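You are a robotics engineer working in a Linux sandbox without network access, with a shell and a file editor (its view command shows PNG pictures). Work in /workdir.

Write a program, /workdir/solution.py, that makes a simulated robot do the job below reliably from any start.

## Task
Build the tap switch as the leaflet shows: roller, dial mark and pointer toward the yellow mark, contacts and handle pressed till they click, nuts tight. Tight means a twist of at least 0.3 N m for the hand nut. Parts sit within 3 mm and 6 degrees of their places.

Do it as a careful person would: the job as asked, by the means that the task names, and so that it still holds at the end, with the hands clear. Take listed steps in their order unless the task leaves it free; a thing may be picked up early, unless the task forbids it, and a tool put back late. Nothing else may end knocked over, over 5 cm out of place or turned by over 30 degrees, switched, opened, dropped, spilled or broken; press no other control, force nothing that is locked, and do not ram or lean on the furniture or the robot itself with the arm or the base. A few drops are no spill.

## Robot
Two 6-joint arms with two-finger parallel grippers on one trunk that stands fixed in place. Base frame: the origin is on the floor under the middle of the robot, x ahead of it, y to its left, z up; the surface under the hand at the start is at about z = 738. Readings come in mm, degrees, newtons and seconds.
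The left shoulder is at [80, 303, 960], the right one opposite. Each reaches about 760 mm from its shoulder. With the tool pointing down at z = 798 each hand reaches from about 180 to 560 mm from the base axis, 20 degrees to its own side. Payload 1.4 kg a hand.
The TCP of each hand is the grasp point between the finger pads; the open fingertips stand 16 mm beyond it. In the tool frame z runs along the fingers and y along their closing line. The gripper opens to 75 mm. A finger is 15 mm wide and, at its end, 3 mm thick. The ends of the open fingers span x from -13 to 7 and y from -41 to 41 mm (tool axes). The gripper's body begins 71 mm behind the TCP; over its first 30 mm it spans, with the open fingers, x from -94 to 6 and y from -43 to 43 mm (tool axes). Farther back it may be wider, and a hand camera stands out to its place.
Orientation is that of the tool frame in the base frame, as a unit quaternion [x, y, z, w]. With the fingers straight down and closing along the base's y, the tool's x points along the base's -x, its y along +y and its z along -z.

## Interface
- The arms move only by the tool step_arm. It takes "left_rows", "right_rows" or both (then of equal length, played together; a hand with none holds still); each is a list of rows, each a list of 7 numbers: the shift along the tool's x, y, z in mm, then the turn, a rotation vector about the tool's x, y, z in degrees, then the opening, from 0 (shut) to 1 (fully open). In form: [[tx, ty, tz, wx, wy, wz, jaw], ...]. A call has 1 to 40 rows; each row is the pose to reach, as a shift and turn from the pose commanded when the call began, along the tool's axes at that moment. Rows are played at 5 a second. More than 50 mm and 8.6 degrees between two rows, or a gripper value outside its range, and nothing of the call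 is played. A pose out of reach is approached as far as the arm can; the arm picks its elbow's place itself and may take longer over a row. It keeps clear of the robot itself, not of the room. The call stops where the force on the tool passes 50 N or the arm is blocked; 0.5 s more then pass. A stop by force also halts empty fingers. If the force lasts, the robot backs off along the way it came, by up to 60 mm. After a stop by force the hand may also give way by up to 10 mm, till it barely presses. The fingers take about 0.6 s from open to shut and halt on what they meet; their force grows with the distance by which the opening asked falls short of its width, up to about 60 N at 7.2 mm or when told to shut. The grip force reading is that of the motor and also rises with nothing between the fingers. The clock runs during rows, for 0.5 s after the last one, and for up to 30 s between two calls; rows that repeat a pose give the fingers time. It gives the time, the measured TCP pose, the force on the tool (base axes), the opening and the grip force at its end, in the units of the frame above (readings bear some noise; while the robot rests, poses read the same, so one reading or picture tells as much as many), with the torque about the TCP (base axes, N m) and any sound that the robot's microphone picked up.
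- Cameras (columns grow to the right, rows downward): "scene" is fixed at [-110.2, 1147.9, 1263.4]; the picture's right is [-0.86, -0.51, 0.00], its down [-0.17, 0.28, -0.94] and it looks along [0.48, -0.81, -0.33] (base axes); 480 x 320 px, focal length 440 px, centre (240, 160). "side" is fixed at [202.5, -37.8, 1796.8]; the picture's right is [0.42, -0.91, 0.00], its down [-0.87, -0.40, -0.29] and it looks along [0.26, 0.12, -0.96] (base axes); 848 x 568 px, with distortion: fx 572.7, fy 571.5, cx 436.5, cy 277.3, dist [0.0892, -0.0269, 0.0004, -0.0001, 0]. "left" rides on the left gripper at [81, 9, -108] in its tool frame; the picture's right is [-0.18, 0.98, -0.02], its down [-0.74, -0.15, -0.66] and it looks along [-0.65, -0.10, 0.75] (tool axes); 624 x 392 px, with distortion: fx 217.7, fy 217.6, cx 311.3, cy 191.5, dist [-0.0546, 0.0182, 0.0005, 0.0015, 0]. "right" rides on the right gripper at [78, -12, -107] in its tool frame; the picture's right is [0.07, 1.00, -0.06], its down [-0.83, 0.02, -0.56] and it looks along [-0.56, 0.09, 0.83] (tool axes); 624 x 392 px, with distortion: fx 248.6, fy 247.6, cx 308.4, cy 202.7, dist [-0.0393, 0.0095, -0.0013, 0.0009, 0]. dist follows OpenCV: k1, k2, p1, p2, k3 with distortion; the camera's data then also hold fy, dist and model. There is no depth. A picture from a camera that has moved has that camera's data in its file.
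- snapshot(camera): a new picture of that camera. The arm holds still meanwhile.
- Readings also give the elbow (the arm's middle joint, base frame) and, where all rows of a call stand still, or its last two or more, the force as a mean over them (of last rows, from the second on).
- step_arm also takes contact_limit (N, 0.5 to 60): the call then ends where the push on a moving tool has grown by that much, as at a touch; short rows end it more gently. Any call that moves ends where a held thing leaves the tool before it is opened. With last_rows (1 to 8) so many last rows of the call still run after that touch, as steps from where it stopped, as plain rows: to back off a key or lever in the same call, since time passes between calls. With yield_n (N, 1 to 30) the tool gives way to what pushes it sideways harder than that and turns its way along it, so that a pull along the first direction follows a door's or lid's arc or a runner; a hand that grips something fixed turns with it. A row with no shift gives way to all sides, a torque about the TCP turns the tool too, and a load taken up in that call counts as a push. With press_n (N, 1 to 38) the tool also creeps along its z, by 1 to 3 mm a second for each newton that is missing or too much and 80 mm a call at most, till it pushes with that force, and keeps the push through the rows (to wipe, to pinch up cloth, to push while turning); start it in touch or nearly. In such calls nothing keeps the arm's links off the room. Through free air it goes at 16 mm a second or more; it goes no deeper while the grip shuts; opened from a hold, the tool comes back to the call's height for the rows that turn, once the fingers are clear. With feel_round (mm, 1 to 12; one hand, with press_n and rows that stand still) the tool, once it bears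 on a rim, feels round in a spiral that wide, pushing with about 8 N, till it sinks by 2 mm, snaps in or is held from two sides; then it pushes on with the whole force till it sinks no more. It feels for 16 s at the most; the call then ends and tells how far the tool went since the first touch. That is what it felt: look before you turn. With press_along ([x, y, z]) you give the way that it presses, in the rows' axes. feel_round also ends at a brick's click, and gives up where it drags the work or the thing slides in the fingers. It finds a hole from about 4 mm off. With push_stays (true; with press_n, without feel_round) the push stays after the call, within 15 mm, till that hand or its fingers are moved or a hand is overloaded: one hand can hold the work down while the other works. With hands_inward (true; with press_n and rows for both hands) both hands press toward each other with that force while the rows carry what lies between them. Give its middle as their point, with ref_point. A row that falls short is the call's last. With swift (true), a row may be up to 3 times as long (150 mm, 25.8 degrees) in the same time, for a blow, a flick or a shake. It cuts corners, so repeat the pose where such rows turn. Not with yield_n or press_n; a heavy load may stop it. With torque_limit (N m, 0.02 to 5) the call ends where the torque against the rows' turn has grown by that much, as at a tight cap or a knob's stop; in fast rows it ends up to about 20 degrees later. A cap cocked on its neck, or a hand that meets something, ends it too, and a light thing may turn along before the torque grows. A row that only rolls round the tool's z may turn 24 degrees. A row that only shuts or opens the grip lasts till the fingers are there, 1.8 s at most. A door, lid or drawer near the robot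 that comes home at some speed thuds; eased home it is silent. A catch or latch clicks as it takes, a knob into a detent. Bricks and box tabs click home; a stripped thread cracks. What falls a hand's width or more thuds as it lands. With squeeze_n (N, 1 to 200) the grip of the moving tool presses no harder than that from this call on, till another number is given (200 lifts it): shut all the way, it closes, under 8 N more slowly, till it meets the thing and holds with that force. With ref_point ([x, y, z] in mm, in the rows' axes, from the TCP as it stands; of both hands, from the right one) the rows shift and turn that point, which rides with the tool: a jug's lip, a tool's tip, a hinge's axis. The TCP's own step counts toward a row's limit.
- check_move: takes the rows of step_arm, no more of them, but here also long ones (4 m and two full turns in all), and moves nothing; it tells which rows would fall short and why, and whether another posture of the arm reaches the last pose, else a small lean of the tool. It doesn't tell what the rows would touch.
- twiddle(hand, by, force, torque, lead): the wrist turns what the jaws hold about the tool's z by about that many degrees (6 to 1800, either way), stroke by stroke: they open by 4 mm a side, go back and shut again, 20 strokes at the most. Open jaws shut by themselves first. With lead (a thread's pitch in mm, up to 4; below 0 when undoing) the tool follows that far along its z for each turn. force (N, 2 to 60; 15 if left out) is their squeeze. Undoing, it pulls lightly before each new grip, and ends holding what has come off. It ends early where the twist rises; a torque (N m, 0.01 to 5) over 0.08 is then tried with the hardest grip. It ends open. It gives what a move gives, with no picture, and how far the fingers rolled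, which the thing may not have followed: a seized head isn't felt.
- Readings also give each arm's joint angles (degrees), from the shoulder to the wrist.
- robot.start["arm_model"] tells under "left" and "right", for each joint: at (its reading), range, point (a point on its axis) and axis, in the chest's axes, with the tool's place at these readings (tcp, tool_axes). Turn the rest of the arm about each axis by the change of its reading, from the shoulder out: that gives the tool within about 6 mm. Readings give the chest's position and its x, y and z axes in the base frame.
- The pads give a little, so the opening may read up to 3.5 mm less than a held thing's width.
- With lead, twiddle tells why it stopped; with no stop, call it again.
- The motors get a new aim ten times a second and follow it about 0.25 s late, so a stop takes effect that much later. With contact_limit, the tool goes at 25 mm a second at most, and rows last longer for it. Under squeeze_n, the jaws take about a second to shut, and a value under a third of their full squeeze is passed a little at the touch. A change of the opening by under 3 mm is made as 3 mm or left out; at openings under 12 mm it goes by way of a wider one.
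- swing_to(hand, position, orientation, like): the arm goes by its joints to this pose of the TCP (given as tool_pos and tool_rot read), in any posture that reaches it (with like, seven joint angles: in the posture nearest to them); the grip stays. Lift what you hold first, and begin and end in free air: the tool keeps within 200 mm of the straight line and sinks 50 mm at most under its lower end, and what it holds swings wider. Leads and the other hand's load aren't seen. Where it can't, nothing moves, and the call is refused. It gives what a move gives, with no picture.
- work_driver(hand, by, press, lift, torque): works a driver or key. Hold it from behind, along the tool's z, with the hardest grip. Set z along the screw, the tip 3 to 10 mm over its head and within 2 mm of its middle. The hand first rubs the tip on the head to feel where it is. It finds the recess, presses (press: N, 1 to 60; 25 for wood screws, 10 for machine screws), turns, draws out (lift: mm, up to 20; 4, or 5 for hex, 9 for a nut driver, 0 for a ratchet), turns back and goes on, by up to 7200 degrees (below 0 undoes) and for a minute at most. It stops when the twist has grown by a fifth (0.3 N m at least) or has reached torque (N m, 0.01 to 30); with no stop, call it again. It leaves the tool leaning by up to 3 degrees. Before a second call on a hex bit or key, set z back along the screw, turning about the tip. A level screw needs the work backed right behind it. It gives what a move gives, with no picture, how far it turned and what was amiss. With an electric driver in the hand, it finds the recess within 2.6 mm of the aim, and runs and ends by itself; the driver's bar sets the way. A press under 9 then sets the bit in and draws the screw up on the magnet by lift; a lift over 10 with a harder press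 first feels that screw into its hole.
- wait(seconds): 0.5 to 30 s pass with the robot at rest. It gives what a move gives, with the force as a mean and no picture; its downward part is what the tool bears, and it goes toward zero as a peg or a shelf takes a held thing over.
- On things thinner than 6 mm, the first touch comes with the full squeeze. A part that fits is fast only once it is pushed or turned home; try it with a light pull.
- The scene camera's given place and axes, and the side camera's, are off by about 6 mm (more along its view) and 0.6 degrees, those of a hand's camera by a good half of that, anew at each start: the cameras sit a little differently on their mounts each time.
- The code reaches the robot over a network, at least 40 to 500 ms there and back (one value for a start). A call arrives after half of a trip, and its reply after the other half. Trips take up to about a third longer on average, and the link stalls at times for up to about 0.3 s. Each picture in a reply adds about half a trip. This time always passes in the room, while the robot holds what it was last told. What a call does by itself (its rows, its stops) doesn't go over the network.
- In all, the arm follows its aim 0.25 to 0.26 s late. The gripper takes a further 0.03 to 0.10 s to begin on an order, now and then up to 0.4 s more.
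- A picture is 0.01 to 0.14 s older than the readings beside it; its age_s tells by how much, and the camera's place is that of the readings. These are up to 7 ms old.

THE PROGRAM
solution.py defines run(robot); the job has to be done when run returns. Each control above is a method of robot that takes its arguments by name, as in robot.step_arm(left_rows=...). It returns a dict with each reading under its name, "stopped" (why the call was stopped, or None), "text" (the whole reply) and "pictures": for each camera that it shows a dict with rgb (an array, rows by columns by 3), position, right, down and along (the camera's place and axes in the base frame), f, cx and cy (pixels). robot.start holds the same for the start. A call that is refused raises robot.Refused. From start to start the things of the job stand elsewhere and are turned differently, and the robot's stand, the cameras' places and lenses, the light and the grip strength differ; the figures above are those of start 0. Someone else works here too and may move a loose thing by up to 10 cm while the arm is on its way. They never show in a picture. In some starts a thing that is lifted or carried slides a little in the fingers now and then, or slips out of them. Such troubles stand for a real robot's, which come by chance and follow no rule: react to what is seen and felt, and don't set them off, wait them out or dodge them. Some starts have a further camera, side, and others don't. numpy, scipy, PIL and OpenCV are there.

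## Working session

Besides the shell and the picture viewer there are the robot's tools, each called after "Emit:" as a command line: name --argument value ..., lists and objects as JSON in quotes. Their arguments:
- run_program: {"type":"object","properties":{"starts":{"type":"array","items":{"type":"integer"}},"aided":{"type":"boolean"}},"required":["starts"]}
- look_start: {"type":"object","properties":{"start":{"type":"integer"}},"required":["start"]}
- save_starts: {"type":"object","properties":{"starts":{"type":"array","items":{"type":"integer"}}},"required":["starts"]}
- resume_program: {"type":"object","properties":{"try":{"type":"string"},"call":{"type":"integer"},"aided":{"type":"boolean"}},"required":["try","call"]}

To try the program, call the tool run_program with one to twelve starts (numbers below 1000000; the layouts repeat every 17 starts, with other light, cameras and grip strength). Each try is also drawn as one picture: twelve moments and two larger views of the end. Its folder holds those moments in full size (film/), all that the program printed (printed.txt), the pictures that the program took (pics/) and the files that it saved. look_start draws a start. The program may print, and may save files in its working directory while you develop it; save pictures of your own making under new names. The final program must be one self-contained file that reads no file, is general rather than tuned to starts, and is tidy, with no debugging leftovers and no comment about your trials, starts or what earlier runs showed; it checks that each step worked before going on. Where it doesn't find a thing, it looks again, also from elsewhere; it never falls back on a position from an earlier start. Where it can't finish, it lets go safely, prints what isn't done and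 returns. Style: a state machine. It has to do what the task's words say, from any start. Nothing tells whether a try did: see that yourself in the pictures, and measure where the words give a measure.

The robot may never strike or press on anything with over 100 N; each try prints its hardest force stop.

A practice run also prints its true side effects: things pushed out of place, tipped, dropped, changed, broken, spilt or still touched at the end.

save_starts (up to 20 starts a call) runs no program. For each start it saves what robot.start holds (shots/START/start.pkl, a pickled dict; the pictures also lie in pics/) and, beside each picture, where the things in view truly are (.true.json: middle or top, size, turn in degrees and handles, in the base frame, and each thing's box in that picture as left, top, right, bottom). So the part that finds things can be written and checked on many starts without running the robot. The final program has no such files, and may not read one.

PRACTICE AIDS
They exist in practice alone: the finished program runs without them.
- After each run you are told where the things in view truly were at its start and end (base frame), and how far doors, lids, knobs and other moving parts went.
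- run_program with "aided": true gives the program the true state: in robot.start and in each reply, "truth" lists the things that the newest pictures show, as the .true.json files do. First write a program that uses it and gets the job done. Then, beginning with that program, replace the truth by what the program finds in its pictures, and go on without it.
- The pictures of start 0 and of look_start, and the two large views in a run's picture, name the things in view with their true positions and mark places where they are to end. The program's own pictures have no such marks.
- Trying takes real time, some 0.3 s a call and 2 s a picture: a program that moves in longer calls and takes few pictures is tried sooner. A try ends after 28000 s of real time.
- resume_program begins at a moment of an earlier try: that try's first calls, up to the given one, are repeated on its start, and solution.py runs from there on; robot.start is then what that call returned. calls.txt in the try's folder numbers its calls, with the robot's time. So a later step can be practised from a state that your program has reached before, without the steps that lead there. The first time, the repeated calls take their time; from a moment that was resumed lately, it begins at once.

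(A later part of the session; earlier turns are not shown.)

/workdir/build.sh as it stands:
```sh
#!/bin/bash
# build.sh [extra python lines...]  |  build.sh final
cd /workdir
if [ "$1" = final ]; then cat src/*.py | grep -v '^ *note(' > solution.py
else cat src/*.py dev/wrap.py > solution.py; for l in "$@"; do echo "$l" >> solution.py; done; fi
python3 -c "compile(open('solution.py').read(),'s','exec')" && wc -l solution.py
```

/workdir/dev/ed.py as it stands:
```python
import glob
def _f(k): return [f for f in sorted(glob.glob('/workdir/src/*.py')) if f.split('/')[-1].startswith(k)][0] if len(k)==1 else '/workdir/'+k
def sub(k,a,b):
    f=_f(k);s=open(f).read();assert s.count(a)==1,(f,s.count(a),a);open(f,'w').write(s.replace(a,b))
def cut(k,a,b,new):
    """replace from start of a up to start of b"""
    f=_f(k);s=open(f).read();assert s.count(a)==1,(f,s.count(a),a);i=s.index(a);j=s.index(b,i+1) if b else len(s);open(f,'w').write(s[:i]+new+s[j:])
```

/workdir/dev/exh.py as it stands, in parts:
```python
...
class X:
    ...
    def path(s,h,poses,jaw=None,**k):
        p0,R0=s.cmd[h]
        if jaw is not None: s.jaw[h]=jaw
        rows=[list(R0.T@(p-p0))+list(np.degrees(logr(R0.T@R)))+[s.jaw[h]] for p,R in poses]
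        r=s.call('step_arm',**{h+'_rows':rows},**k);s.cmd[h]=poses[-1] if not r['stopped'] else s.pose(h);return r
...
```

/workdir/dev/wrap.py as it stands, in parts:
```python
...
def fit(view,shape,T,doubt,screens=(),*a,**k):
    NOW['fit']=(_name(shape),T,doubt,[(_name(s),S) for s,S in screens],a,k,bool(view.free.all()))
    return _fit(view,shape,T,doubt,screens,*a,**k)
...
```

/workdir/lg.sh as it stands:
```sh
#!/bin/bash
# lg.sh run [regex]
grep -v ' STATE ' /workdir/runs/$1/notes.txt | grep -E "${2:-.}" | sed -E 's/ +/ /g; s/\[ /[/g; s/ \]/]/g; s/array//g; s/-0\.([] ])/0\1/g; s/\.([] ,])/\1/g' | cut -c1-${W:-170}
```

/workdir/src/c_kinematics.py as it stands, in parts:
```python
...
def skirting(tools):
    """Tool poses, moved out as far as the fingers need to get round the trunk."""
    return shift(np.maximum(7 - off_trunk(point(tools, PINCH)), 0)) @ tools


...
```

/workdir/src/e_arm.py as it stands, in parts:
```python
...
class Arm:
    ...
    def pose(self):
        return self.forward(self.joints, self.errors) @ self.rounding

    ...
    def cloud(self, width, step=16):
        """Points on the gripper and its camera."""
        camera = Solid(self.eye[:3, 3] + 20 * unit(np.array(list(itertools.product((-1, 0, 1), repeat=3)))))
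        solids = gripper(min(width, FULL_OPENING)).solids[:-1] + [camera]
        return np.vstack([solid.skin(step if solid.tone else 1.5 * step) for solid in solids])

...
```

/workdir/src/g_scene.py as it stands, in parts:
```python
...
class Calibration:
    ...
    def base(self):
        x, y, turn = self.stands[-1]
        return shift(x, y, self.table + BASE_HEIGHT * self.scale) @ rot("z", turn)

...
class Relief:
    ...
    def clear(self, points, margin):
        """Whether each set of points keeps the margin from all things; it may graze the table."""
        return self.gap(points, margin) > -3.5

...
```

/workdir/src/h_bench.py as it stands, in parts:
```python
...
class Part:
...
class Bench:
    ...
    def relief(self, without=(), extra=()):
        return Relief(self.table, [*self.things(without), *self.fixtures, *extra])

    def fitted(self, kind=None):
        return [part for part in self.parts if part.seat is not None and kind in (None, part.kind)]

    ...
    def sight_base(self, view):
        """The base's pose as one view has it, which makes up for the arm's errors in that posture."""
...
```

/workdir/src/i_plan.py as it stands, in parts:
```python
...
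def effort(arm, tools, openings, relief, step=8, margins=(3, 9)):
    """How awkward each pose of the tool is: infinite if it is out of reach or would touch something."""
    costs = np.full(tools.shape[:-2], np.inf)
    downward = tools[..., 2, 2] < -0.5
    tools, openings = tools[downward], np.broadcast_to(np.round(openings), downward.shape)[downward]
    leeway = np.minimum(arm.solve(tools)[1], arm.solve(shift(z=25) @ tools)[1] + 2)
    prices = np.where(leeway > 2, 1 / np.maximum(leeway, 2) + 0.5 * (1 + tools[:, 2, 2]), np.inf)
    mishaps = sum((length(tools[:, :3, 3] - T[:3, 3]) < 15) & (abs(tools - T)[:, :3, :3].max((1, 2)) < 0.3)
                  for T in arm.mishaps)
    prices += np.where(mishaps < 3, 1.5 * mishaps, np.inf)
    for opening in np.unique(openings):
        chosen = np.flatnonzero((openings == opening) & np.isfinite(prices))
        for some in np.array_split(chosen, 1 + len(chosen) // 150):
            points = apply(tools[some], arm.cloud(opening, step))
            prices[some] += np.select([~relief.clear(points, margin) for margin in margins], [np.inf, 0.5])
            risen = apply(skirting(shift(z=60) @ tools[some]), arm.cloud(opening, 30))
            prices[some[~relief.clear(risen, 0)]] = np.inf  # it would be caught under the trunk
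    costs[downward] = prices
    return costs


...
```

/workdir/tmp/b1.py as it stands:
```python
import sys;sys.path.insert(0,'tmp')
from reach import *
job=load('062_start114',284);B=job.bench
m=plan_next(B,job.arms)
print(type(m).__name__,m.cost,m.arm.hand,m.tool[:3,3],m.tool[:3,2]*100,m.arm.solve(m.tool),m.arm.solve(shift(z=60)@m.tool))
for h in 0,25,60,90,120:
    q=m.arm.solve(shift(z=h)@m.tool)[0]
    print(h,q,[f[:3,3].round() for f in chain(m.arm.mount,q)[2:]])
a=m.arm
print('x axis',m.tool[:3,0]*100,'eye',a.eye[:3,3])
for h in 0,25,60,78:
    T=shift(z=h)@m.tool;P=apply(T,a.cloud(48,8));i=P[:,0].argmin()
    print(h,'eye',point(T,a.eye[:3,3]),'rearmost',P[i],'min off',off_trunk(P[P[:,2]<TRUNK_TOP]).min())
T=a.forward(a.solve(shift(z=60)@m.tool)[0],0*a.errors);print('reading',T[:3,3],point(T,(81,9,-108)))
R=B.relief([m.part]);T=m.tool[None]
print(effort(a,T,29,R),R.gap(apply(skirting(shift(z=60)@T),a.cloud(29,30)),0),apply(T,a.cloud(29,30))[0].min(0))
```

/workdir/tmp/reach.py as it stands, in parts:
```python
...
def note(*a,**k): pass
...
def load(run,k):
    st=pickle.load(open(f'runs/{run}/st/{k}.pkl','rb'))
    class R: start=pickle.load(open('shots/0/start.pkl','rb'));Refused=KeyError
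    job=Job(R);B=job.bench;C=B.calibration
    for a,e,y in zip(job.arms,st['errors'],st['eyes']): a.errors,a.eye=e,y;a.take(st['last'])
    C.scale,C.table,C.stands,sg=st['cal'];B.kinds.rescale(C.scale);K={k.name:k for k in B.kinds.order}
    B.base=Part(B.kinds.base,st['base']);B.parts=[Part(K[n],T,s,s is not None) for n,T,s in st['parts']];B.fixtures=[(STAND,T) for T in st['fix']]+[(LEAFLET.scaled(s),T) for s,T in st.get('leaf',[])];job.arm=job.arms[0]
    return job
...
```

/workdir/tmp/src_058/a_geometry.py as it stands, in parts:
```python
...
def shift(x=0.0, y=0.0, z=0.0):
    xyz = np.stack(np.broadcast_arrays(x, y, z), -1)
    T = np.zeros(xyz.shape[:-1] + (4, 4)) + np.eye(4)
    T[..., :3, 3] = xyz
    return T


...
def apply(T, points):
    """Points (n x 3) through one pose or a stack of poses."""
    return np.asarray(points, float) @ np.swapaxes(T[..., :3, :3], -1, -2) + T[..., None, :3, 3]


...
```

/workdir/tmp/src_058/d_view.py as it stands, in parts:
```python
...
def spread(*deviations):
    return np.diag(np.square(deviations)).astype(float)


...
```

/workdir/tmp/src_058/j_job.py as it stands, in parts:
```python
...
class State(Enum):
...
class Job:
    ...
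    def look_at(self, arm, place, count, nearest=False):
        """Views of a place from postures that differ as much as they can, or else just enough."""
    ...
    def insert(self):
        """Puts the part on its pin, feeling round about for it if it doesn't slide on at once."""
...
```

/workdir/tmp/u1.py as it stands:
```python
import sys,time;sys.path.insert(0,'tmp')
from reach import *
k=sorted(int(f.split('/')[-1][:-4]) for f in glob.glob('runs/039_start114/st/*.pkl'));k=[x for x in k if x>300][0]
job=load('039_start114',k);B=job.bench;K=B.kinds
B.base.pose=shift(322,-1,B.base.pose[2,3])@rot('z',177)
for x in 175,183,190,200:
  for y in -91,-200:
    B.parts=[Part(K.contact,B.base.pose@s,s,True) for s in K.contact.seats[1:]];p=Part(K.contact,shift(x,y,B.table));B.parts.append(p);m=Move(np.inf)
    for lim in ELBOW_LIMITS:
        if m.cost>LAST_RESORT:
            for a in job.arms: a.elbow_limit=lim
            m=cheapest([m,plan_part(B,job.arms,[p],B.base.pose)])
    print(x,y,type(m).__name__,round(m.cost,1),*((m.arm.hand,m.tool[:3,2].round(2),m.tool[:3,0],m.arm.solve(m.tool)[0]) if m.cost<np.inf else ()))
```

```bash
cd /workdir && python3 - <<'E'
import sys;sys.path.insert(0,'dev')
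from ed import *
sub('i','''            risen = apply(skirting(shift(z=60) @ tools[some]), arm.cloud(opening, 30))
            prices[some[~relief.clear(risen, 0)]] = np.inf  # it would be caught under the trunk
''','''            rises = (skirting(shift(z=60) @ tools[some]) - tools[some])[:, None, :3, 3]
            prices[some[~relief.clear(points + rises, 0)]] = np.inf  # it would be caught under the trunk
''')
E
python3 tmp/b1.py | head -1; python3 tmp/u1.py; cat tmp/cov.py; (time python3 tmp/cov.py under 24) 2>&1 | tail -20
```

```text
Move 2.630330514878253 left [403.8 119.5 763.7] [  -0.    0. -100.] (array([-30.2,  48.1,  86.9,  46.3,   0.4,  17.7]), 41.7361711060405) (array([-30.1,  42. ,  82.9,  56.4,   0.4,  17.8]), 31.592590895850385)
175 -91 Nudge 7.4 left [-0.5  0.2 -0.8] [-0.8 -0.4  0.4] [-59.8  68.5  56.1  81.7 -19.7 -75.9]
175 -200 Move 1.8 right [-0.5  0.  -0.9] [-0.9  0.   0.5] [ 22.8  34.4 129.2  45.4  10.5  23.6]
183 -91 Nudge 4.4 right [-0.4  0.1 -0.9] [-0.9 -0.   0.4] [ 40.6  33.3 123.8  37.7  21.2  40.9]
183 -200 Move 1.3 right [-0.5  0.  -0.9] [-0.9  0.   0.5] [ 22.2  35.3 127.2  46.6  10.2  23. ]
190 -91 Move 1.7 right [-0.3  0.  -1. ] [-1.   0.   0.3] [ 44.1  29.9 123.3  38.3  10.2  46.7]
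190 -200 Move 1.3 right [-0.5  0.  -0.9] [-0.9  0.   0.5] [ 21.6  36.2 125.4  47.6  10.   22.5]
200 -91 Move 1.2 right [-0.2  0.1 -1. ] [-0.9  0.3  0.3] [ 39.8  28.  126.7  34.7  12.   57.6]
200 -200 Move 1.2 right [-0.2  0.1 -1. ] [-0.9  0.3  0.3] [ 19.1  21.3 139.3  32.8   7.8  36.9]
import sys,time;sys.path.insert(0,'tmp')
from reach import *
cv2.setNumThreads(1)
mode,N=sys.argv[1],int(sys.argv[2]);rng=np.random.default_rng(1)
job=load('049_start240',561);B=job.bench;K=B.kinds
bad=0;t0=time.time();tm=0;nn=0
for i in range(N):
    kind=[K.contact,K.contact,K.contact,K.rotor,K.spacer,K.plate,K.nut,K.handle][i%8]
    B.base.pose=shift(325+rng.normal()*10,rng.normal()*10,B.base.pose[2,3])@rot('z',rng.uniform(0,360))
    B.parts=[Part(k,B.base.pose@s,s,True) for k in K.order[:K.order.index(kind)] for s in k.seats]
    B.parts+=[Part(kind,B.base.pose@s,s,True) for s in kind.seats[1:]]
    rest=kind.rests[-1] if kind is K.plate else kind.rests[i%2*(mode=='under') if kind is K.contact else rng.integers(len(kind.rests))]
    R=Relief(B.table,B.things()+B.fixtures);half=K.base.shape.corners.max(0)[:2]
    def dist(T): return length(np.maximum(abs(apply(inverse(B.base.pose)@T,kind.skin)[:,:2])-half,0)).min()
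    while True:
        O=rot('z',rng.uniform(0,360))@shift(*-point(rest,kind.shape.middle)[:2])@rest
        if mode=='base':
            a=rng.uniform(0,6.283);d=np.array([np.cos(a),np.sin(a)])
            if rng.random()<.5: O=rot('z',heading(B.base.pose[:2,0])+90*rng.integers(4))@shift(*-point(rest,kind.shape.middle)[:2])@rest
            for r in np.arange(60,260,1.):
                T=shift(*(B.base.pose[:2,3]+r*d),B.table)@O
                if dist(T)>0.5: break
        elif mode=='under': T=shift(rng.uniform(170,205),rng.uniform(-450,450),B.table)@O
        elif mode=='near': T=shift(rng.uniform(205,270),rng.uniform(-450,450),B.table)@O
        else: T=shift(rng.uniform(270,700),rng.uniform(-520,520),B.table)@O
        sk=apply(T,kind.skin)
        if (sk[:,0].min()>150 and dist(T)>3 if mode=='under' else sk[:,0].min()>192 and (mode=='base' or R.clear(sk,2))): break
    p=Part(kind,T);B.parts.append(p);m=Move(np.inf);t=time.time()
    for lim in ELBOW_LIMITS:
        if m.cost>LAST_RESORT:
            for a in job.arms: a.elbow_limit=lim
            m=cheapest([m,plan_part(B,job.arms,[p],B.base.pose)])
    tm=max(tm,time.time()-t);nn+=isinstance(m,Nudge) and m.cost<np.inf
    if m.cost==np.inf:
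        bad+=1;print(i,kind.name,point(T,kind.shape.middle)[:2].round(),round(T[2,2]),end=' | ',flush=True)
print('\n',mode,'bad',bad,'of',N,'nudges',nn,'time',round(time.time()-t0),'max',round(tm,1))
0 contact [181. -69.] 0 | 1 contact [196.  34.] 1 | 2 contact [175. -87.] 0 | 5 dial plate [199.   9.] 1 | 8 contact [195. 302.] 0 | 13 dial plate [205. 232.] 1 | 14 hand nut [171.  -6.] 1 | 17 contact [171. -48.] 1 | 18 contact [ 190. -101.] 0 | 20 spacer [197.  26.] 0 | 21 dial plate [ 199. -290.] 1 | 22 hand nut [187.  37.] 1 | 
 under bad 12 of 24 nudges 9 time 72 max 6.1

real	1m12.887s
user	1m12.685s
sys	0m0.196s
```

```bash
cd /workdir && tail -8 runs/061_start114/solution.py | cut -c1-200; cat runs/061_start114/printed.txt | tail -5; tail -2 runs/061_start114/calls.txt;  sed -n 380,400p runs/058_start114/calls.txt | tr '\n' ';'; ls runs/058_start114/film runs/062_start114/st | tr '\n' ' '; ls runs/058_start114/pics | grep png | tail -22 | tr '\n' ' '
```

```text
                while hi-lo>1.3:
                    m=(lo+hi)/2
                    if ok(m): hi=m
                    else: lo=m;why=ok.t
                p=apply(pose_at(hi),arm.cloud(28,4));p=p[(p[:,2]>795)&(p[:,2]<858)]
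                out.append((z,hi,p[p[:,0].argmin(),::2],why[40:75] if lo>130 else ''))
            if out: print(arm.hand,y,roll,tilt,*out)
    for t in list(texts.values())[:6]: print(t)
right hand would fall short: row 7 (row 7: the arm would meet the robot's body; short by 21.0 mm and 0.0 degrees; no clear posture reaches the last pose from here)
right hand would fall short: row 2, 3, 4, 5, 6 (row 2: joint 4 at its end (1 is at the shoulder); short by 20.0 mm and 3.0 degrees; another posture of the arm reaches the last pose)
right hand would fall short: row 5, 6, 7 (row 5: joint 6 at its end (1 is at the shoulder); short by 35.0 mm and 83.0 degrees; no clear posture reaches the last pose from here; it does with the tool turned by [-21.0, -21.0, 0.0] degrees about the base axes)
left hand would fall short: row 4, 5, 6 (row 4: joint 4 at its end (1 is at the shoulder); short by 24.0 mm and 2.0 degrees; another posture of the arm reaches the last pose)
left hand would fall short: row 3, 4, 5, 6, 7 (row 3: joint 4 at its end (1 is at the shoulder); short by 109.0 mm and 11.0 degrees; no clear posture reaches the last pose from here; it does with the tool turned by [-13.0, 0.0, 8.0] degrees about the base axes
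60 40.8 s check_move
61 41.3 s check_move
380 826.2 s step_arm;381 829.6 s step_arm;382 833.0 s step_arm;383 834.6 s step_arm;384 836.4 s step_arm;385 836.8 s snapshot;386 843.6 s step_arm;387 844.1 s snapshot;388 846.4 s step_arm;389 847.9 s step_arm;390 851.3 s step_arm;391 854.7 s step_arm;392 856.3 s step_arm;393 862.7 s step_arm;394 863.2 s snapshot;395 866.2 s step_arm;396 866.7 s snapshot;397 871.8 s step_arm;398 872.2 s snapshot;399 877.2 s step_arm;400 877.7 s snapshot;runs/058_start114/film: 00_0s.png 01_41s.png 02_68s.png 03_111s.png 04_159s.png 05_234s.png 06_290s.png 07_413s.png 08_516s.png 09_716s.png 10_844s.png 11_976s.png  runs/062_start114/st: 141.pkl 207.pkl 226.pkl 235.pkl 242.pkl 258.pkl 268.pkl 284.pkl 288.pkl 292.pkl 305.pkl 316.pkl 333.pkl 340.pkl 351.pkl 361.pkl 375.pkl 385.pkl 387.pkl 397.pkl 408.pkl 425.pkl 435.pkl 449.pkl 470.pkl 489.pkl 498.pkl 508.pkl 52.pkl 523.pkl 546.pkl 590.pkl 618.pkl 63.pkl 643.pkl 75.pkl 758.pkl 769.pkl 785.pkl 85.pkl 436_right.png 443_right.png 445_right.png 447_right.png 449_right.png 451_right.png 453_right.png 456_right.png 458_right.png 460_right.png 462_right.png 465_left.png 467_left.png 469_left.png 471_left.png 473_left.png 475_left.png 479_right.png 481_right.png 483_right.png 485_right.png 487_right.png 
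```

View /workdir/runs/058_start114/film.png

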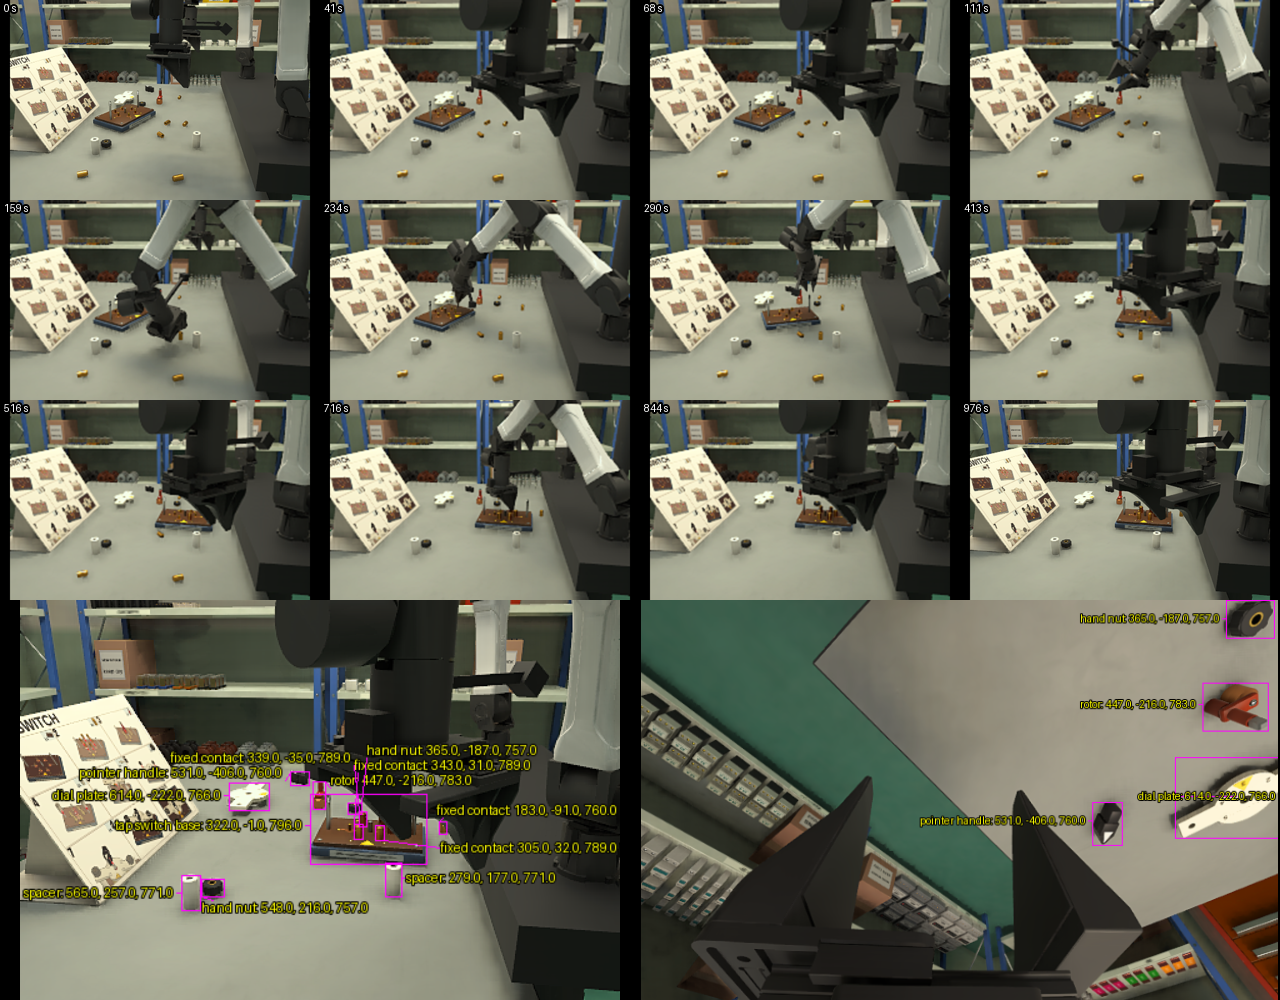

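```bash
cd /workdir && cat src/h_bench.py
```

```text
@dataclass(eq=False)
class Part:
    kind: Kind
    pose: np.ndarray
    seat: np.ndarray = None  # its pose on the base, once it is fitted
    fast: bool = False  # whether it has also been pressed home or tightened
    tries: int = 0  # to make it fast
    surprises: int = 0  # how often in a row a hand has seen it away from where it was thought to lie


def patches(views, colour, z, radius, area):
    """The places (x, y) on a level where the views agree on a patch of colour, the clearest first."""
    cell = max(2.2, radius / 12)
    xs, ys = (np.arange(low - 2 * radius, high + 2 * radius, cell) for low, high in area)
    grid = np.stack(np.broadcast_arrays(xs[:, None], ys, z), -1)
    votes, total = 0.0, 0.05
    for view in views:
        pixels = view.pixels(grid)
        weight = view.shows(pixels) * np.clip(unit(view.pose[:3, 3] - grid)[..., 2] - 0.4, 0, 1)
        votes, total = votes + weight * colour(view.sample(pixels)), total + weight
    votes, n = np.float32(votes / total), int(2 * radius / cell)
    r = cell * np.hypot(*np.mgrid[-n:n + 1, -n:n + 1]) / radius
    inside, around = r <= 1, (r > 1.3) & (r <= 2)
    contrast = cv2.filter2D(votes, -1, inside / inside.sum() - around / around.sum())
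    peaks = (contrast >= cv2.dilate(contrast, np.uint8(r <= 1.5))) & (contrast > 0.1)
    peaks[:n] = peaks[-n:] = peaks[:, :n] = peaks[:, -n:] = False
    return sorted(zip(grid[peaks][:, :2], contrast[peaks]), key=lambda patch: -patch[1])


def best_views(views, shape, T):
    x, y, z = point(T, shape.middle)
    around = circle(shape.radius, z, x, y, n=8)
    return sorted(views, key=lambda view: length(view.pose[:3, 3] - (x, y, z))
                  / (0.01 + view.shows(view.pixels(around)).mean() ** 2))[:4]


class Bench:
    """What is known of the things on the table."""
    AREA = np.array([(170, 800), (-580, 580)])
    SURE, LIKELY = 0.5, 0.27  # share of its contours that a thing has to show anywhere, and where it is expected
    EXACT = 0.68  # share of its contours that the base shows if its pose is just right

    def __init__(self, arms):
        self.calibration, self.kinds = Calibration(arms), Catalogue()
        self.base, self.parts, self.fixtures = None, [], []
        self.base_moved = False

    @property
    def table(self):
        return self.calibration.table

    def things(self, without=()):
        known = [part for part in [self.base, *self.parts] if part and part not in without]
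        return [(part.kind.shape, part.pose if part.seat is None else self.base.pose @ part.seat) for part in known]

    def relief(self, without=(), extra=()):
        return Relief(self.table, [*self.things(without), *self.fixtures, *extra])

    def fitted(self, kind=None):
        return [part for part in self.parts if part.seat is not None and kind in (None, part.kind)]

    @property
    def loose(self):
        return [part for part in self.parts if part.seat is None]

    @property
    def due(self):
        """The loose parts whose turn comes first."""
        kind = min((part.kind for part in self.loose), key=self.kinds.order.index)
        return [part for part in self.loose if part.kind is kind]

    def riders(self, T):
        """The fitted parts as they would stand if the base had a pose."""
        return [(part.kind.shape, T @ part.seat) for part in self.fitted()]

    def missing(self, kind):
        return len(kind.seats) - sum(part.kind is kind for part in self.parts)

    @property
    def complete(self):
        return not any(map(self.missing, self.kinds.order))

    def occupied(self, p, level):
        """Whether a place on a level is taken by a known thing or lies well within a fixture."""
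        low, high = (*p[:2], self.table + level + 3), (*p[:2], 1200)
        return any(shape.hides(point(inverse(T), low)[None], point(inverse(T), high), margin)[0]
                   for things, margin in ((self.things(), 2), (self.fixtures, -12)) for shape, T in things)

    def locate(self, part, views, slack, turn=12, enough=SURE):
        """Refines a resting part's pose, which may be so many mm and degrees off, and tells how well it shows."""
        T, shape, screens = part.pose, part.kind.shape, self.things([part])
        # The height is told from the size only for a big thing, or where the arm is so stretched that it sags.
        sagging = len(views) == 1 and views[0].joints[2] < 55
        rise, tilt = (4, 0.7) if shape.is_big else (7, 0.7) if sagging else (0.7 * len(views), 0.2)
        doubt, scores, shares = spread(slack, slack, rise, tilt, tilt, turn), [0.0], [0.05]
        for view in views:
            slide = 2 * np.sqrt(doubt[0, 0] + doubt[1, 1]) * view.focal[0] / length(view.pose[:3, 3] - T[:3, 3])
            found = fit(view, shape, T, doubt, screens, int(np.clip(slide, 3, 36)))
            if shape.is_big and found.score < self.EXACT:  # it may lie aslant on something
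                aslant = fit(view, shape, found.pose, doubt + spread(2, 2, 2, 6, 6, 0), screens, 4)
                found = aslant if aslant.score > max(found.score + 0.12, self.SURE) else found
            scores.append(found.score), shares.append(found.share ** 2)
            if found.score > enough:
                T, doubt = found.pose, 2 * found.doubt + spread(1.5, 1.5, 1, 0.05, 0.05, 1)
        rise = 0 if shape.is_big else T[2, 3] - part.pose[2, 3]
        if part.kind.telltale and self.ends_agree(part.kind, T, views, screens) < 0:
            T = T @ shift(z=2 * shape.middle[2]) @ UPSIDE_DOWN
        return Fit(shift(z=-rise) @ T, doubt, np.average(scores, weights=shares), np.sqrt(max(shares)), rise)

    def sight_base(self, view):
        """The base's pose as one view has it, which makes up for the arm's errors in that posture."""
        shape, T = self.kinds.base.shape, self.base.pose
        others = self.things([self.base, *self.fitted()])

        def fit_from(guess, slide):
            return fit(view, shape, guess, spread(4, 4, 3, 0.5, 0.5, 2), others + self.riders(guess), slide)

        found = fit_from(T, 12)
        if found.score < self.EXACT:
            turns = rot("z", range(-15, 16, 5))
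            found = best_fit([found, *(fit_from(fit_from(guess, 24).pose, 0) for guess in T @ turns)])
        off = difference(found.pose, T)
        if found.score > self.EXACT and (length(off[:2]) > 5 or abs(off[5]) > 2):  # it has slid
            self.base.pose = nudged(T, off * (1, 1, 0, 0, 0, 1))
        return found

    def shows_seated(self, part, view):
        home = shift(z=part.kind.short) @ self.sight_base(view).pose @ part.seat
        found = fit(view, part.kind.shape, home, spread(0.4, 0.4, 6, 0.5, 0.5, 3), self.things([part]), 12)
        note("seated", part.kind.name, found.score * 100, found.share * 100, difference(found.pose, home), view=view, items=[(part.kind.shape, found.pose)], loud=1)
        return found.score > self.LIKELY and abs(found.pose[2, 3] - home[2, 3]) < 5

    def ends_agree(self, kind, T, views, screens):
        """Above 0 if a part's top is at the end where the pose has it, below 0 if it is at the other."""
        evidence, half, (y, radius, is_top) = 0.0, kind.shape.middle[2], kind.telltale
        for view in views:
            eye = view.pose[:3, 3]
            facing = unit(point(inverse(T), eye) - half * Z)[2]
            z = half * (1 + np.sign(facing))
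            rings = np.vstack([circle(1, z, 0, y, 10), circle(radius, z, 0, y, 10)])
            points = apply(T, rings)
            hidden = any(s.hides(apply(inverse(S), points), point(inverse(S), eye), 0).any() for s, S in screens)
            if abs(facing) > 0.25 + 0.3 / len(views) and view.shows(view.pixels(points)).all() and not hidden:
                green = view.sample(view.pixels(apply(T @ shift(*np.mgrid[-2:3, -2:3].reshape(2, -1)), rings)))[..., 1]
                verdict = is_top(green[:, :10].mean(1), np.percentile(green[:, 10:], 20, axis=1))
                note("ends", 0, verdict * 100, facing * 100) if kind.name == "handle" and len(views) == 1 and verdict < 0.3 else 0
                evidence += np.clip(verdict, -0.35, 0.2) * facing ** 3 / length(eye - points[0]) ** 2
        return evidence

    def guesses(self, kind, rest, place, views, slack):
        """The likeliest poses of a kind that rests in a given way with its patch at a place, and its best views."""
        _, patch, _ = kind.patch(rest)
        turns = [0] if len(kind.twins(rest)) > 1 else np.arange(0, 360, 10 if kind.shape.is_big else 22.5)
        guesses = shift(*place, self.table) @ rot("z", turns) @ shift(*-patch[:2]) @ rest
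        views = best_views(views, kind.shape, guesses[0])
        reach = int(slack * views[0].focal[0] / length(views[0].pose[:3, 3] - guesses[0, :3, 3])) + 2
        outlines = [Outline(views[0], kind.shape, T, most=120) for T in guesses]
        matches = np.array([o.best_slide(reach)[1] if len(o.points) > 5 else 0 for o in outlines])
        return guesses[np.argsort(-matches)[:3]], views

    def matches(self, kind, views, level):
        """Merits and poses of what looks like a kind, the best first. Odd rests are tried only if need be."""
        matches, count, slack = [], self.missing(kind), 3 + min(kind.shape.radius / 5, 8)
        area = self.base.pose[:2, 3:] + (-110, 110) if level else self.AREA
        for i, rest in enumerate(shift(z=level) @ kind.rests):
            colour, patch, radius = kind.patch(rest)
            places = patches(views, colour, self.table + patch[2], radius, area)
            for place, contrast in itertools.islice((p for p in places if not self.occupied(p[0], level)), count + 9):
                if sum(merit > 0.95 for merit, _ in matches) < count:
                    guesses, nearest = self.guesses(kind, rest, place, views, slack)
                    found = best_fit(self.locate(Part(kind, T), nearest, slack) for T in guesses)
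                    matches.append((found.score + 0.4 * min(contrast, 0.7) - 0.1 * (i > 0), found.pose))
            if sum(merit > 0.85 for merit, _ in matches) >= count:
                break
        note(kind.name, [(round(m, 2), T[:3, 3].round(), round(T[2, 2], 1)) for m, T in sorted(matches, key=lambda m: -m[0])[:count + 2]])
        return sorted(matches, key=lambda match: -match[0])

    def refresh(self, views):
        """Follows loose parts that have shifted a little, and forgets those that are gone from their places."""
        for part in self.loose:
            found = self.locate(part, best_views(views, part.kind.shape, part.pose), 7)
            note("refresh", part.kind.name, found.score * 100, found.share * 100, difference(found.pose, part.pose)) if found.share > 0.9 and (found.score < 0.5 or length(found.pose[:3, 3] - part.pose[:3, 3]) > 8) else 0
            if found.score > self.SURE:
                part.pose = found.pose
            elif found.score < self.LIKELY and found.share > 0.9:
                self.parts.remove(part)

    def discover(self, views, level=0.0):
        """Adds the missing parts that the views show on the table, or so far above it. Gives the doubtful places."""
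        doubtful = {}
        self.refresh(views)
        for kind in sorted(self.kinds.order, key=lambda kind: -kind.shape.radius) * 2:
            for merit, T in self.matches(kind, views, level) if self.missing(kind) else ():
                if self.missing(kind) and not self.occupied(point(T, kind.shape.middle), level):
                    if merit > 0.72:
                        self.parts.append(Part(kind, T))
                    else:
                        doubtful.setdefault(kind, T[:3, 3])
        return [place for kind, place in doubtful.items() if self.missing(kind)]

    def discover_base(self, views):
        """Finds the base roughly, in views whose poses may still be some degrees off."""
        kind, plate = self.kinds.base, self.kinds.plate
        mark = plate.patch(plate.seats[0])[1] if self.fitted(plate) else MARK * kind.scale
        colour, patch, radius = kind.patch(kind.rests[0])
        places = [place for place, _ in patches(views, colour, self.table + patch[2], radius, self.AREA)]
        for place in ([self.base.pose[:2, 3]] if self.base else []) + places[:4]:
            for view in self.guesses(kind, kind.rests[0], place, views, 0)[1]:
                found = best_fit(fit(view, kind.shape, T, spread(30, 30, 20, 4, 4, 6), (), 40, (8, 5, 3, 1.5))
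                                 for T in self.guesses(kind, kind.rests[0], place, [view], 40)[0])
                found = fit(view, kind.shape, found.pose, spread(5, 5, 5, 1, 1, 1), self.riders(found.pose))
                either_way = found.pose @ rot("z", [0, 180])
                marks = view.pixels(point(either_way, mark))
                yellow = view.sample(marks) @ (0, 1, -1)
                note("base", place, found.score * 100, found.pose[:3, 3], yellow * 100, view.shows(marks))
                if found.score > self.SURE and view.shows(marks).all() and np.ptp(yellow) > 0.15:
                    self.base = Part(kind, either_way[yellow.argmax()])
                    return True
        return False

    def discover_leaflet(self, views):
        """Adds the leaflet to the fixtures, where the views best show its nine pictures and the blank between them."""
        sheet = apply(SHEET, flat(PRINTED + BLANK, 0))
        guesses = np.mgrid[600:841:20, -360:361:15, -21:22:7, 95:106:10].reshape(4, -1).T  # x, y, turn, size in %
        for step in 1, 0.6, 0.3, 0.15, 0:
            poses = shift(*guesses.T[:2], self.table) @ rot("z", guesses[:, 2])
            points, votes, total = apply(poses, guesses[:, 3, None, None] / 100 * sheet), 0.0, 0.5
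            for view in views:
                pixels = view.pixels(points)
                votes, total = votes + view.shows(pixels) * view.sample(pixels).min(-1), total + view.shows(pixels)
            printed, blank = np.hsplit(votes / total, [len(PRINTED)])
            contrast = blank.mean(1) - blank.std(1) - printed.mean(1)
            best = contrast.argmax()
            found = LEAFLET.scaled(guesses[best, 3] / 100), poses[best]
            note("leaflet", guesses[best], contrast[best] * 100) if step in (0, 1) else 0
            guesses = guesses[best] + step * (np.mgrid[:5, :5, :5, :5].reshape(4, -1).T - 2) * (10, 10, 4, 4)
        if contrast[best] > 0.08:
            self.fixtures.append(found)

    def calibrate(self, views):
        """Learns from views of the base where it now stands, and corrects their poses."""
        calibration, earlier, table = self.calibration, len(self.calibration.sightings), self.table
        calibration.stands.append(np.r_[self.base.pose[:2, 3], heading(self.base.pose[:2, 0])])
        for slide, reaches in (36, (8, 5, 3, 1.5)), (0, (4, 2.5, 1.5)):
            del calibration.sightings[earlier:]
            for view in views:
                found = fit(view, self.kinds.base.shape, calibration.base, spread(20, 20, 20, 4, 4, 4),
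                            self.things([self.base]), slide, reaches)
                if found.score > self.SURE and found.share > (0.22 if self.fitted(self.kinds.plate) else 0.4):
                    calibration.add(view, found)
            calibration.solve()
            self.kinds.rescale(calibration.scale)
            for view in views:
                view.pose = view.arm.forward(view.joints, view.arm.errors) @ view.rounding @ view.arm.eye
        self.base.pose, self.base_moved = calibration.base, False
        for part in self.loose:
            part.pose = shift(z=self.table - table) @ part.pose
        note("calibrated", len(views), len(calibration.sightings) - earlier, round(calibration.scale * 100, 1), calibration.table, calibration.stands[-1], *[a.errors for a in calibration.arms])
```

```bash
cd /workdir && mkdir -p runs/fake114/st && python3 - <<'E'
import sys;sys.path.insert(0,'tmp')
from reach import *
st=pickle.load(open('runs/062_start114/st/498.pkl','rb'))
st['base']=shift(322,-1,st['base'][2,3])@rot('z',177);st['parts']=[];st['jaws']=[75,75]
pickle.dump(st,open('runs/fake114/st/438.pkl','wb'))
E
cat > tmp/hack114.py <<'E'
RESUME=('fake114',438)
_run=Job.run
def _run2(s,state):
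    B=s.bench;K=B.kinds
    views=list(s.look_at(s.arm,B.base.pose[:3,3],3));sc=np.zeros(6)
    for v in views:
        T=B.sight_base(v).pose
        sc+=[fit(v,K.contact.shape,T@seat,spread(.4,.4,1,.5,.5,3),(),2).score for seat in K.contact.seats]
    note('seats',sc)
    B.parts=[Part(K.contact,B.base.pose@K.contact.seats[i],K.contact.seats[i],True) for i in np.argsort(-sc)[:5]]
    _run(s,State.FIND_BASE)
Job.run=_run2
STOP=lambda job: len(job.bench.fitted(job.bench.kinds.contact))==6 and all(p.fast for p in job.bench.fitted())
E
./build.sh "$(cat tmp/hack114.py)"
```

```text
2136 solution.py
```

Emit:
resume_program --try "058_start114" --call 438

```text
start 114: the program ran to its end; ended at 1299 s after 113 calls; force stops 0; side effects: none; picture: runs/063_start114/film.png
truly, at the start (base frame, mm): tap switch base middle [547.0, -1.0, 796.0], turned -115.0 degrees; rotor middle [447.0, -216.0, 783.0], turned 177.0 degrees; spacer middle [279.0, 177.0, 771.0], turned -1.0 degrees; spacer middle [565.0, 257.0, 771.0], turned -18.0 degrees; dial plate middle [614.0, -222.0, 766.0], turned -89.0 degrees; fixed contact middle [322.0, 354.0, 755.0], turned 28.0 degrees; fixed contact middle [555.0, 369.0, 755.0], turned -150.0 degrees; fixed contact middle [363.0, -293.0, 755.0], turned 83.0 degrees; fixed contact middle [385.0, 19.0, 755.0], turned -117.0 degrees; fixed contact middle [320.0, 23.0, 755.0], turned 74.0 degrees; fixed contact middle [396.0, 124.0, 755.0], turned -49.0 degrees; hand nut middle [548.0, 216.0, 757.0], turned 62.0 degrees; hand nut middle [517.0, -160.0, 757.0], turned 138.0 degrees; pointer handle middle [531.0, -406.0, 760.0], turned 50.0 degrees
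truly, at the end (base frame, mm): tap switch base middle [322.0, -1.0, 796.0], turned 177.0 degrees; rotor middle [447.0, -216.0, 783.0], turned 177.0 degrees; spacer middle [279.0, 177.0, 771.0], turned -1.0 degrees; spacer middle [565.0, 257.0, 771.0], turned -18.0 degrees; dial plate middle [614.0, -222.0, 766.0], turned -89.0 degrees; fixed contact middle [302.0, -33.0, 789.0], turned 64.0 degrees; fixed contact middle [342.0, 31.0, 789.0], turned 60.0 degrees; fixed contact middle [339.0, -35.0, 789.0], turned -43.0 degrees; fixed contact middle [360.0, -3.0, 789.0], turned 54.0 degrees; fixed contact middle [305.0, 32.0, 789.0], turned 58.0 degrees; fixed contact middle [284.0, 0.0, 789.0], turned 27.0 degrees; hand nut middle [548.0, 216.0, 757.0], turned 62.0 degrees; hand nut middle [365.0, -187.0, 757.0], turned -56.0 degrees; pointer handle middle [531.0, -406.0, 760.0], turned 50.0 degrees; leaflet middle [791.0, 73.0, 876.0], turned -89.0 degrees
```

```bash
cd /workdir && ./lg.sh 063_start114 'seats|contact|PRINT|gripped|down|set |pressed' | cut -c1-150 | head -50; grep -E "out of reach|stopp|block" runs/063_start114/texts.txt | cut -c1-250
```

```text
448 998s seats [2.6 2.4 2.6 0.6 2.4 2.5]
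467 1055s contact [(1.09, ([189, -92, 746]), 1.0), (0.77, ([562, 238, 753]), -0.0), (0.65, ([181, -107, 753]), 0.0)]
470 1076s right contact Move 1.7 31.8 100.0 [187 -93.2 745.7] [-1.7 -0.9 0 0 0 -7.2] [ov1]
474 1086s contact [(1.19, ([170, -87, 753]), 0.0)]
476 1097s inspected contact 25.9 [169.8 -87.1 752.8] [0 0 0 0 0 0]
480 1104s contact [(0.91, ([187, -78, 753]), 0.0), (0.16, ([382, 106, 753]), 0.0), (0.15, ([257, 74, 753]), 0.0)]
482 1112s inspected contact 35.6 [186.5 -77.9 752.8] [0 0 0 0 0 0]
486 1120s contact [(1.02, ([189, -93, 746]), 1.0), (0.75, ([177, -82, 753]), 0.0), (0.16, ([465, -253, 753]), 0.0)]
488 1130s right contact Nudge 3.3 88.3 93.6 [187.6 -92.9 745.7] [-1.2 0.2 0 0 0 0.4] [ov2]
494 1147s contact [(0.89, ([177, -110, 753]), -0.0), (0.18, ([284, 78, 753]), 0.0), (0.15, ([439, -3, 753]), 0.0)]
496 1158s right contact Nudge 6.2 22.2 100.0 [177.3 -110.4 752.8] [0 0 0 0 0 0] [ov3]
500 1168s contact [(0.89, ([170, -114, 753]), -0.0), (0.86, ([508, -254, 753]), -0.0), (0.17, ([284, 76, 753]), 0.0)]
502 1177s right contact Nudge 7.7 27.1 100.0 [171 -115.5 752.8] [0.8 -1.7 0 0 0 -1.9] [ov4]
506 1186s contact [(0.9, ([175, -107, 753]), 0.0), (0.25, ([481, -251, 753]), 0.0), (0.15, ([261, 85, 753]), 0.0)]
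508 1195s right contact Nudge 7.9 22.9 100.0 [175.1 -107 752.8] [0 0 0 0 0 0] [ov5]
512 1206s contact [(1.09, ([170, -113, 753]), 0.0)]
514 1216s right contact Nudge 7.7 31.1 100.0 [171.2 -114.4 752.8] [1 -1.6 0 0 0 -0.6] [ov6]
518 1225s contact [(0.83, ([189, -121, 746]), 1.0), (0.79, ([183, -104, 753]), 0.0), (0.78, ([190, -121, 746]), 1.0)]
520 1233s right contact Move 1.7 46.8 100.0 [188.9 -121.9 745.7] [-0.5 -0.8 0 0 0 -0.7] [ov7]
521 1236s down [0.2 -0.2 -0.2 0.1 0.1 0.1]
522 1238s gripped 13.7 14.7 [-0.8 -0.4 -1.2 0 0.2 0]
525 1245s set [0.5 0.3 -0.3 0 -0.1 0.1] [280 -150 745.7] [0.5 0.3 -0.3 0 -0.1 0.1]
528 1248s cling contact 26.0 100.0 74.2 [ov9]
530 1252s right contact Move 0.1 86.8 100.0 [281 -149.4 745.7] [0.6 0.3 0 0 0 6.4] [ov10]
531 1255s down [0 0.1 -1 0.1 -0.2 -0.1]
532 1257s gripped 13.7 14.7 [-1 -0.3 -1.3 -0.3 0 -0.1]
539 1274s pressed 16 [365 -5.6 801.6] 
540 1278s pressed 28 [365.7 -5.1 799.1] 
543 1281s cling contact 36.5 60.9 71.5 [ov13]
543 1281s seated contact 75.8 100.0 [0.1 0.1 -0.4 0 0 0] [ov14]
549 1293s pressed 16 [365.5 -4.3 816.5] 
550 1297s pressed 28 [365 -4.2 816] snap
```

```bash
cd /workdir && python3 - <<'E'
import cv2,numpy as np
ims=[cv2.resize(cv2.imread(f'runs/063_start114/ov/{i}.jpg'),None,fx=.55,fy=.55,interpolation=cv2.INTER_AREA) for i in (1,2,3,7)]
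cv2.imwrite('tmp/u63.png',np.vstack([np.hstack(ims[:2]),np.hstack(ims[2:])]))
E
```

```text
(no output)
```

View /workdir/tmp/u63.png

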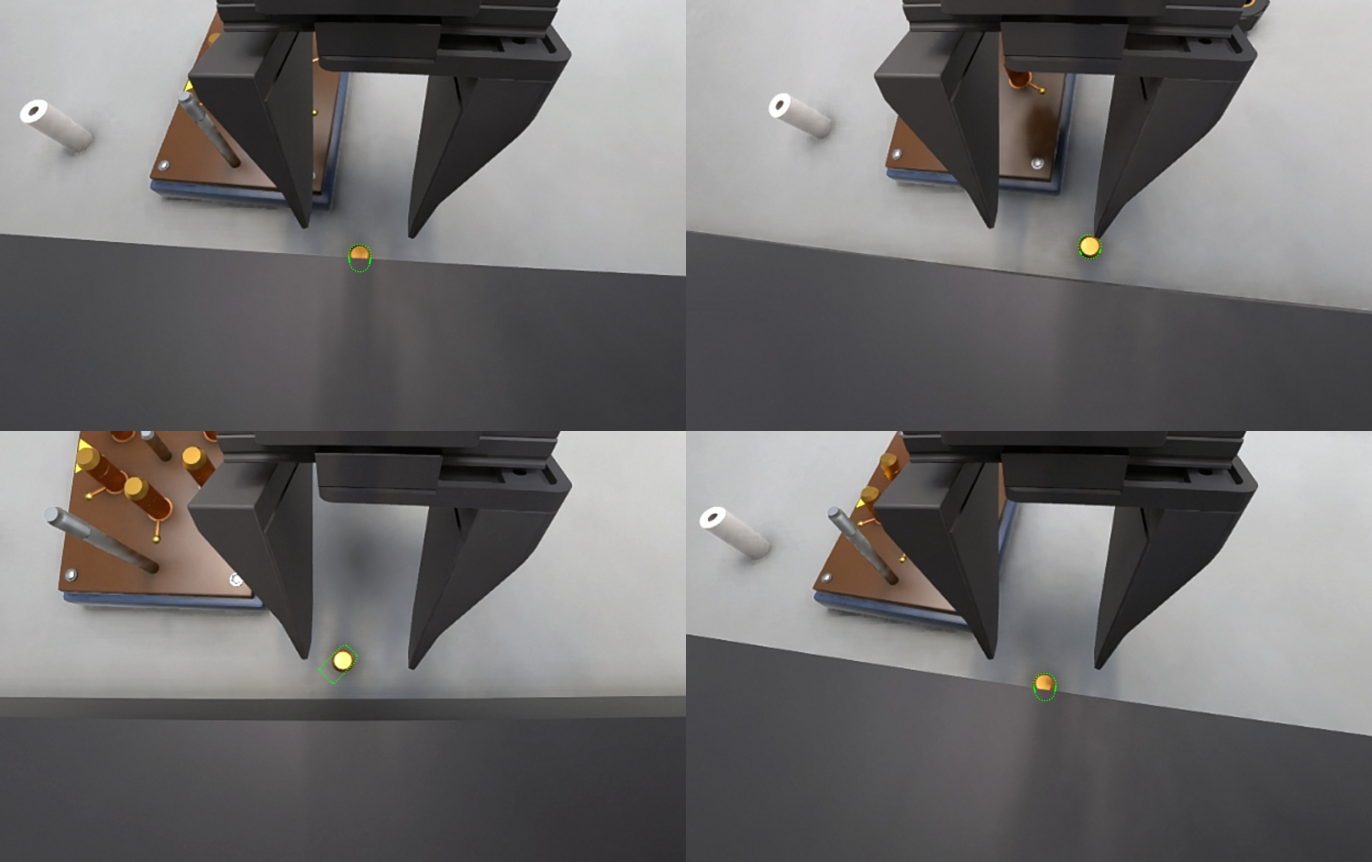

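```bash
cd /workdir && cat tmp/sp.py | head -24; sed -n 1,196p src/d_view.py | grep -n -E "screens|def |class " ; sed -n 48,99p src/b_shapes.py; grep -n -E "^STAND|^LEAFLET|^SHEET" -A1 src/f_parts.py
```

```text
import sys;sys.path.insert(0,'tmp')
from reach import *
import reach
def view(job,run,n):
    d=pickle.load(open(f'runs/{run}/lk/{n}.pkl','rb'));v=View.__new__(View);v.__dict__.update(d)
    v.rgb=cv2.imread(f'runs/{run}/lk/{n}.png')[:,:,::-1].astype(np.float32)/np.float32(d['white']);v.arm=dict(zip(HANDS,job.arms))[d['hand']]
    v.free=np.ones(v.rgb.shape[:2],np.uint8)
    tool=v.arm.forward(v.joints,v.arm.errors)@v.rounding;v.pose=tool@v.arm.eye
    v.free=1-v.stencil(gripper(round(d['width'])),tool,2);return v
def views(job,run,a,b):
    return [view(job,run,n) for n in sorted(int(f.split('/')[-1][:-4]) for f in glob.glob(f'runs/{run}/lk/*.pkl')) if a<=n<=b]
if __name__=='__main__':
  rows=[]
  for run,k,a,b,p in ('055_start250',455,456,527,(565,258,756)),('047_start226',504,440,562,(235,128,752)):
    job=load(run,k);ims=[]
    for v in views(job,run,a,b):
        q=v.pixels(np.array([p],float))
        if v.shows(q)[0] and length(v.pose[:3,3]-p)<450:
            im=cv2.getRectSubPix(np.clip(v.rgb*190,0,255).astype(np.uint8),(50,50),tuple(q[0]))[:,:,::-1];im=cv2.resize(im,(125,125),interpolation=cv2.INTER_CUBIC);cv2.putText(im,str(v.k),(2,12),0,.4,(0,0,255));ims.append(im)
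    ims=(ims+[ims[0]*0]*20)[:20];rows+=[np.hstack(ims[:10]),np.hstack(ims[10:])]
  cv2.imwrite('tmp/a.png',np.vstack(rows))
5:class View:
8:    def __init__(self, picture):
18:    def project(self, points):
28:    def pixels(self, points):
31:    def on_level(self, pixels, z):
37:    def shows(self, pixels):
42:    def stencil(self, shape, T, grow):
52:    def balance(self, table):
62:    def sample(self, pixels):
70:def warm(colours):
74:def dark(colours):
78:def dim(colours):
82:def bright(colours):
86:def warm_or_dark(colours):
90:class Outline:
91:    """The contours of a shape as they should appear in a view, less what the screens (shape, pose) hide."""
93:    def __init__(self, view, shape, T, screens=(), most=1000, spacing=2.5):
98:        for screen, S in screens:
105:    def place(self, T):
110:    def sample(self, pixels):
115:    def contrast(self, steps):
119:    def edges(self, reach):
133:    def slopes(self, spots):
139:    def best_slide(self, reach):
151:class Fit:
159:def best_fit(fits):
163:def spread(*deviations):
167:def fit(view, shape, T, doubt, screens=(), slide=0, reaches=None):
174:    def rates(outline):
179:        outline = Outline(view, shape, nudged(T, values), screens, 1000 if reach else 150)
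    def silhouette(self, eye):
        """The corners that outline the piece, counter-clockwise as the eye sees them."""
        w = unit(eye - self.middle)
        u = unit(np.cross([0.36, 0.8, 0.48], w))
        rays = (self.corners - eye) @ np.array([u, np.cross(w, u), -w]).T
        seen = (1000 * rays[:, :2] / np.maximum(rays[:, 2:], 1)).astype(np.float32)
        return self.corners[cv2.convexHull(seen, returnPoints=False)[:, 0]]


def turned(profile, tone=None, x=0.0, y=0.0):
    """A round piece from (radius, height) pairs."""
    fine, rough = (np.vstack([circle(r, z, x, y, n) for r, z in profile]) for n in (40, 14))
    return Solid(fine, tone, rough)


def prism(corners, z0, z1, tone=None):
    return Solid(np.vstack([flat(corners, z0), flat(corners, z1)]), tone)


def along_loop(loop, step):
    """Evenly spaced points of a closed line, and its direction at each."""
    sides = np.roll(loop, -1, 0) - loop
    ends = np.cumsum(length(sides))
    count = max(6, int(ends[-1] / step))
    way = (np.arange(count) + 0.5) * ends[-1] / count
    i = np.searchsorted(ends, way)
    tangents = unit(sides[i])
    return loop[i] + sides[i] - tangents * (ends[i] - way)[:, None], tangents


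class Shape:
    """Convex pieces, and marks on their level faces as (loop, tone, side): side 1 faces up, -1 down."""

    def __init__(self, solids, marks=()):
        self.solids, self.marks = list(solids), list(marks)
        self.corners = np.vstack([s.corners for s in self.solids])
        self.middle = (self.corners.min(0) + self.corners.max(0)) / 2
        self.radius = length(self.corners - self.middle).max()
        self.is_big = self.radius > 60

    def scaled(self, scale):
        return Shape([Solid(scale * s.corners, s.tone, scale * s.rough) for s in self.solids],
                     [(scale * loop, tone, side) for loop, tone, side in self.marks])

    def skin(self, step):
        return np.vstack([s.skin(step) for s in self.solids])

    def hides(self, points, eye, margin):
        if not np.any(length(np.cross(unit(points - eye), self.middle - eye)) < self.radius + margin):
            return np.zeros(len(points), bool)
        return np.any([s.hides(points, eye, margin) for s in self.solids], 0)

15:STAND = Shape([prism(rectangle(-36, 36, -45, 45), -STAND_HEIGHT, 0)])  # what the dial plate first lies on
16-
--
19:LEAFLET = Shape([prism(rectangle(x, 190, -210, 210), 0, 1.73 * (x + 5)) for x in range(0, 150, 5)])
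20:SHEET = rot("z", -90) @ rot("x", 60)
21-PRINTED = [(u + du, v + dv) for u in (-134, 0, 134) for v in (46, 134, 222) for du, dv in rectangle(-28, 28, -13, 12)]
```

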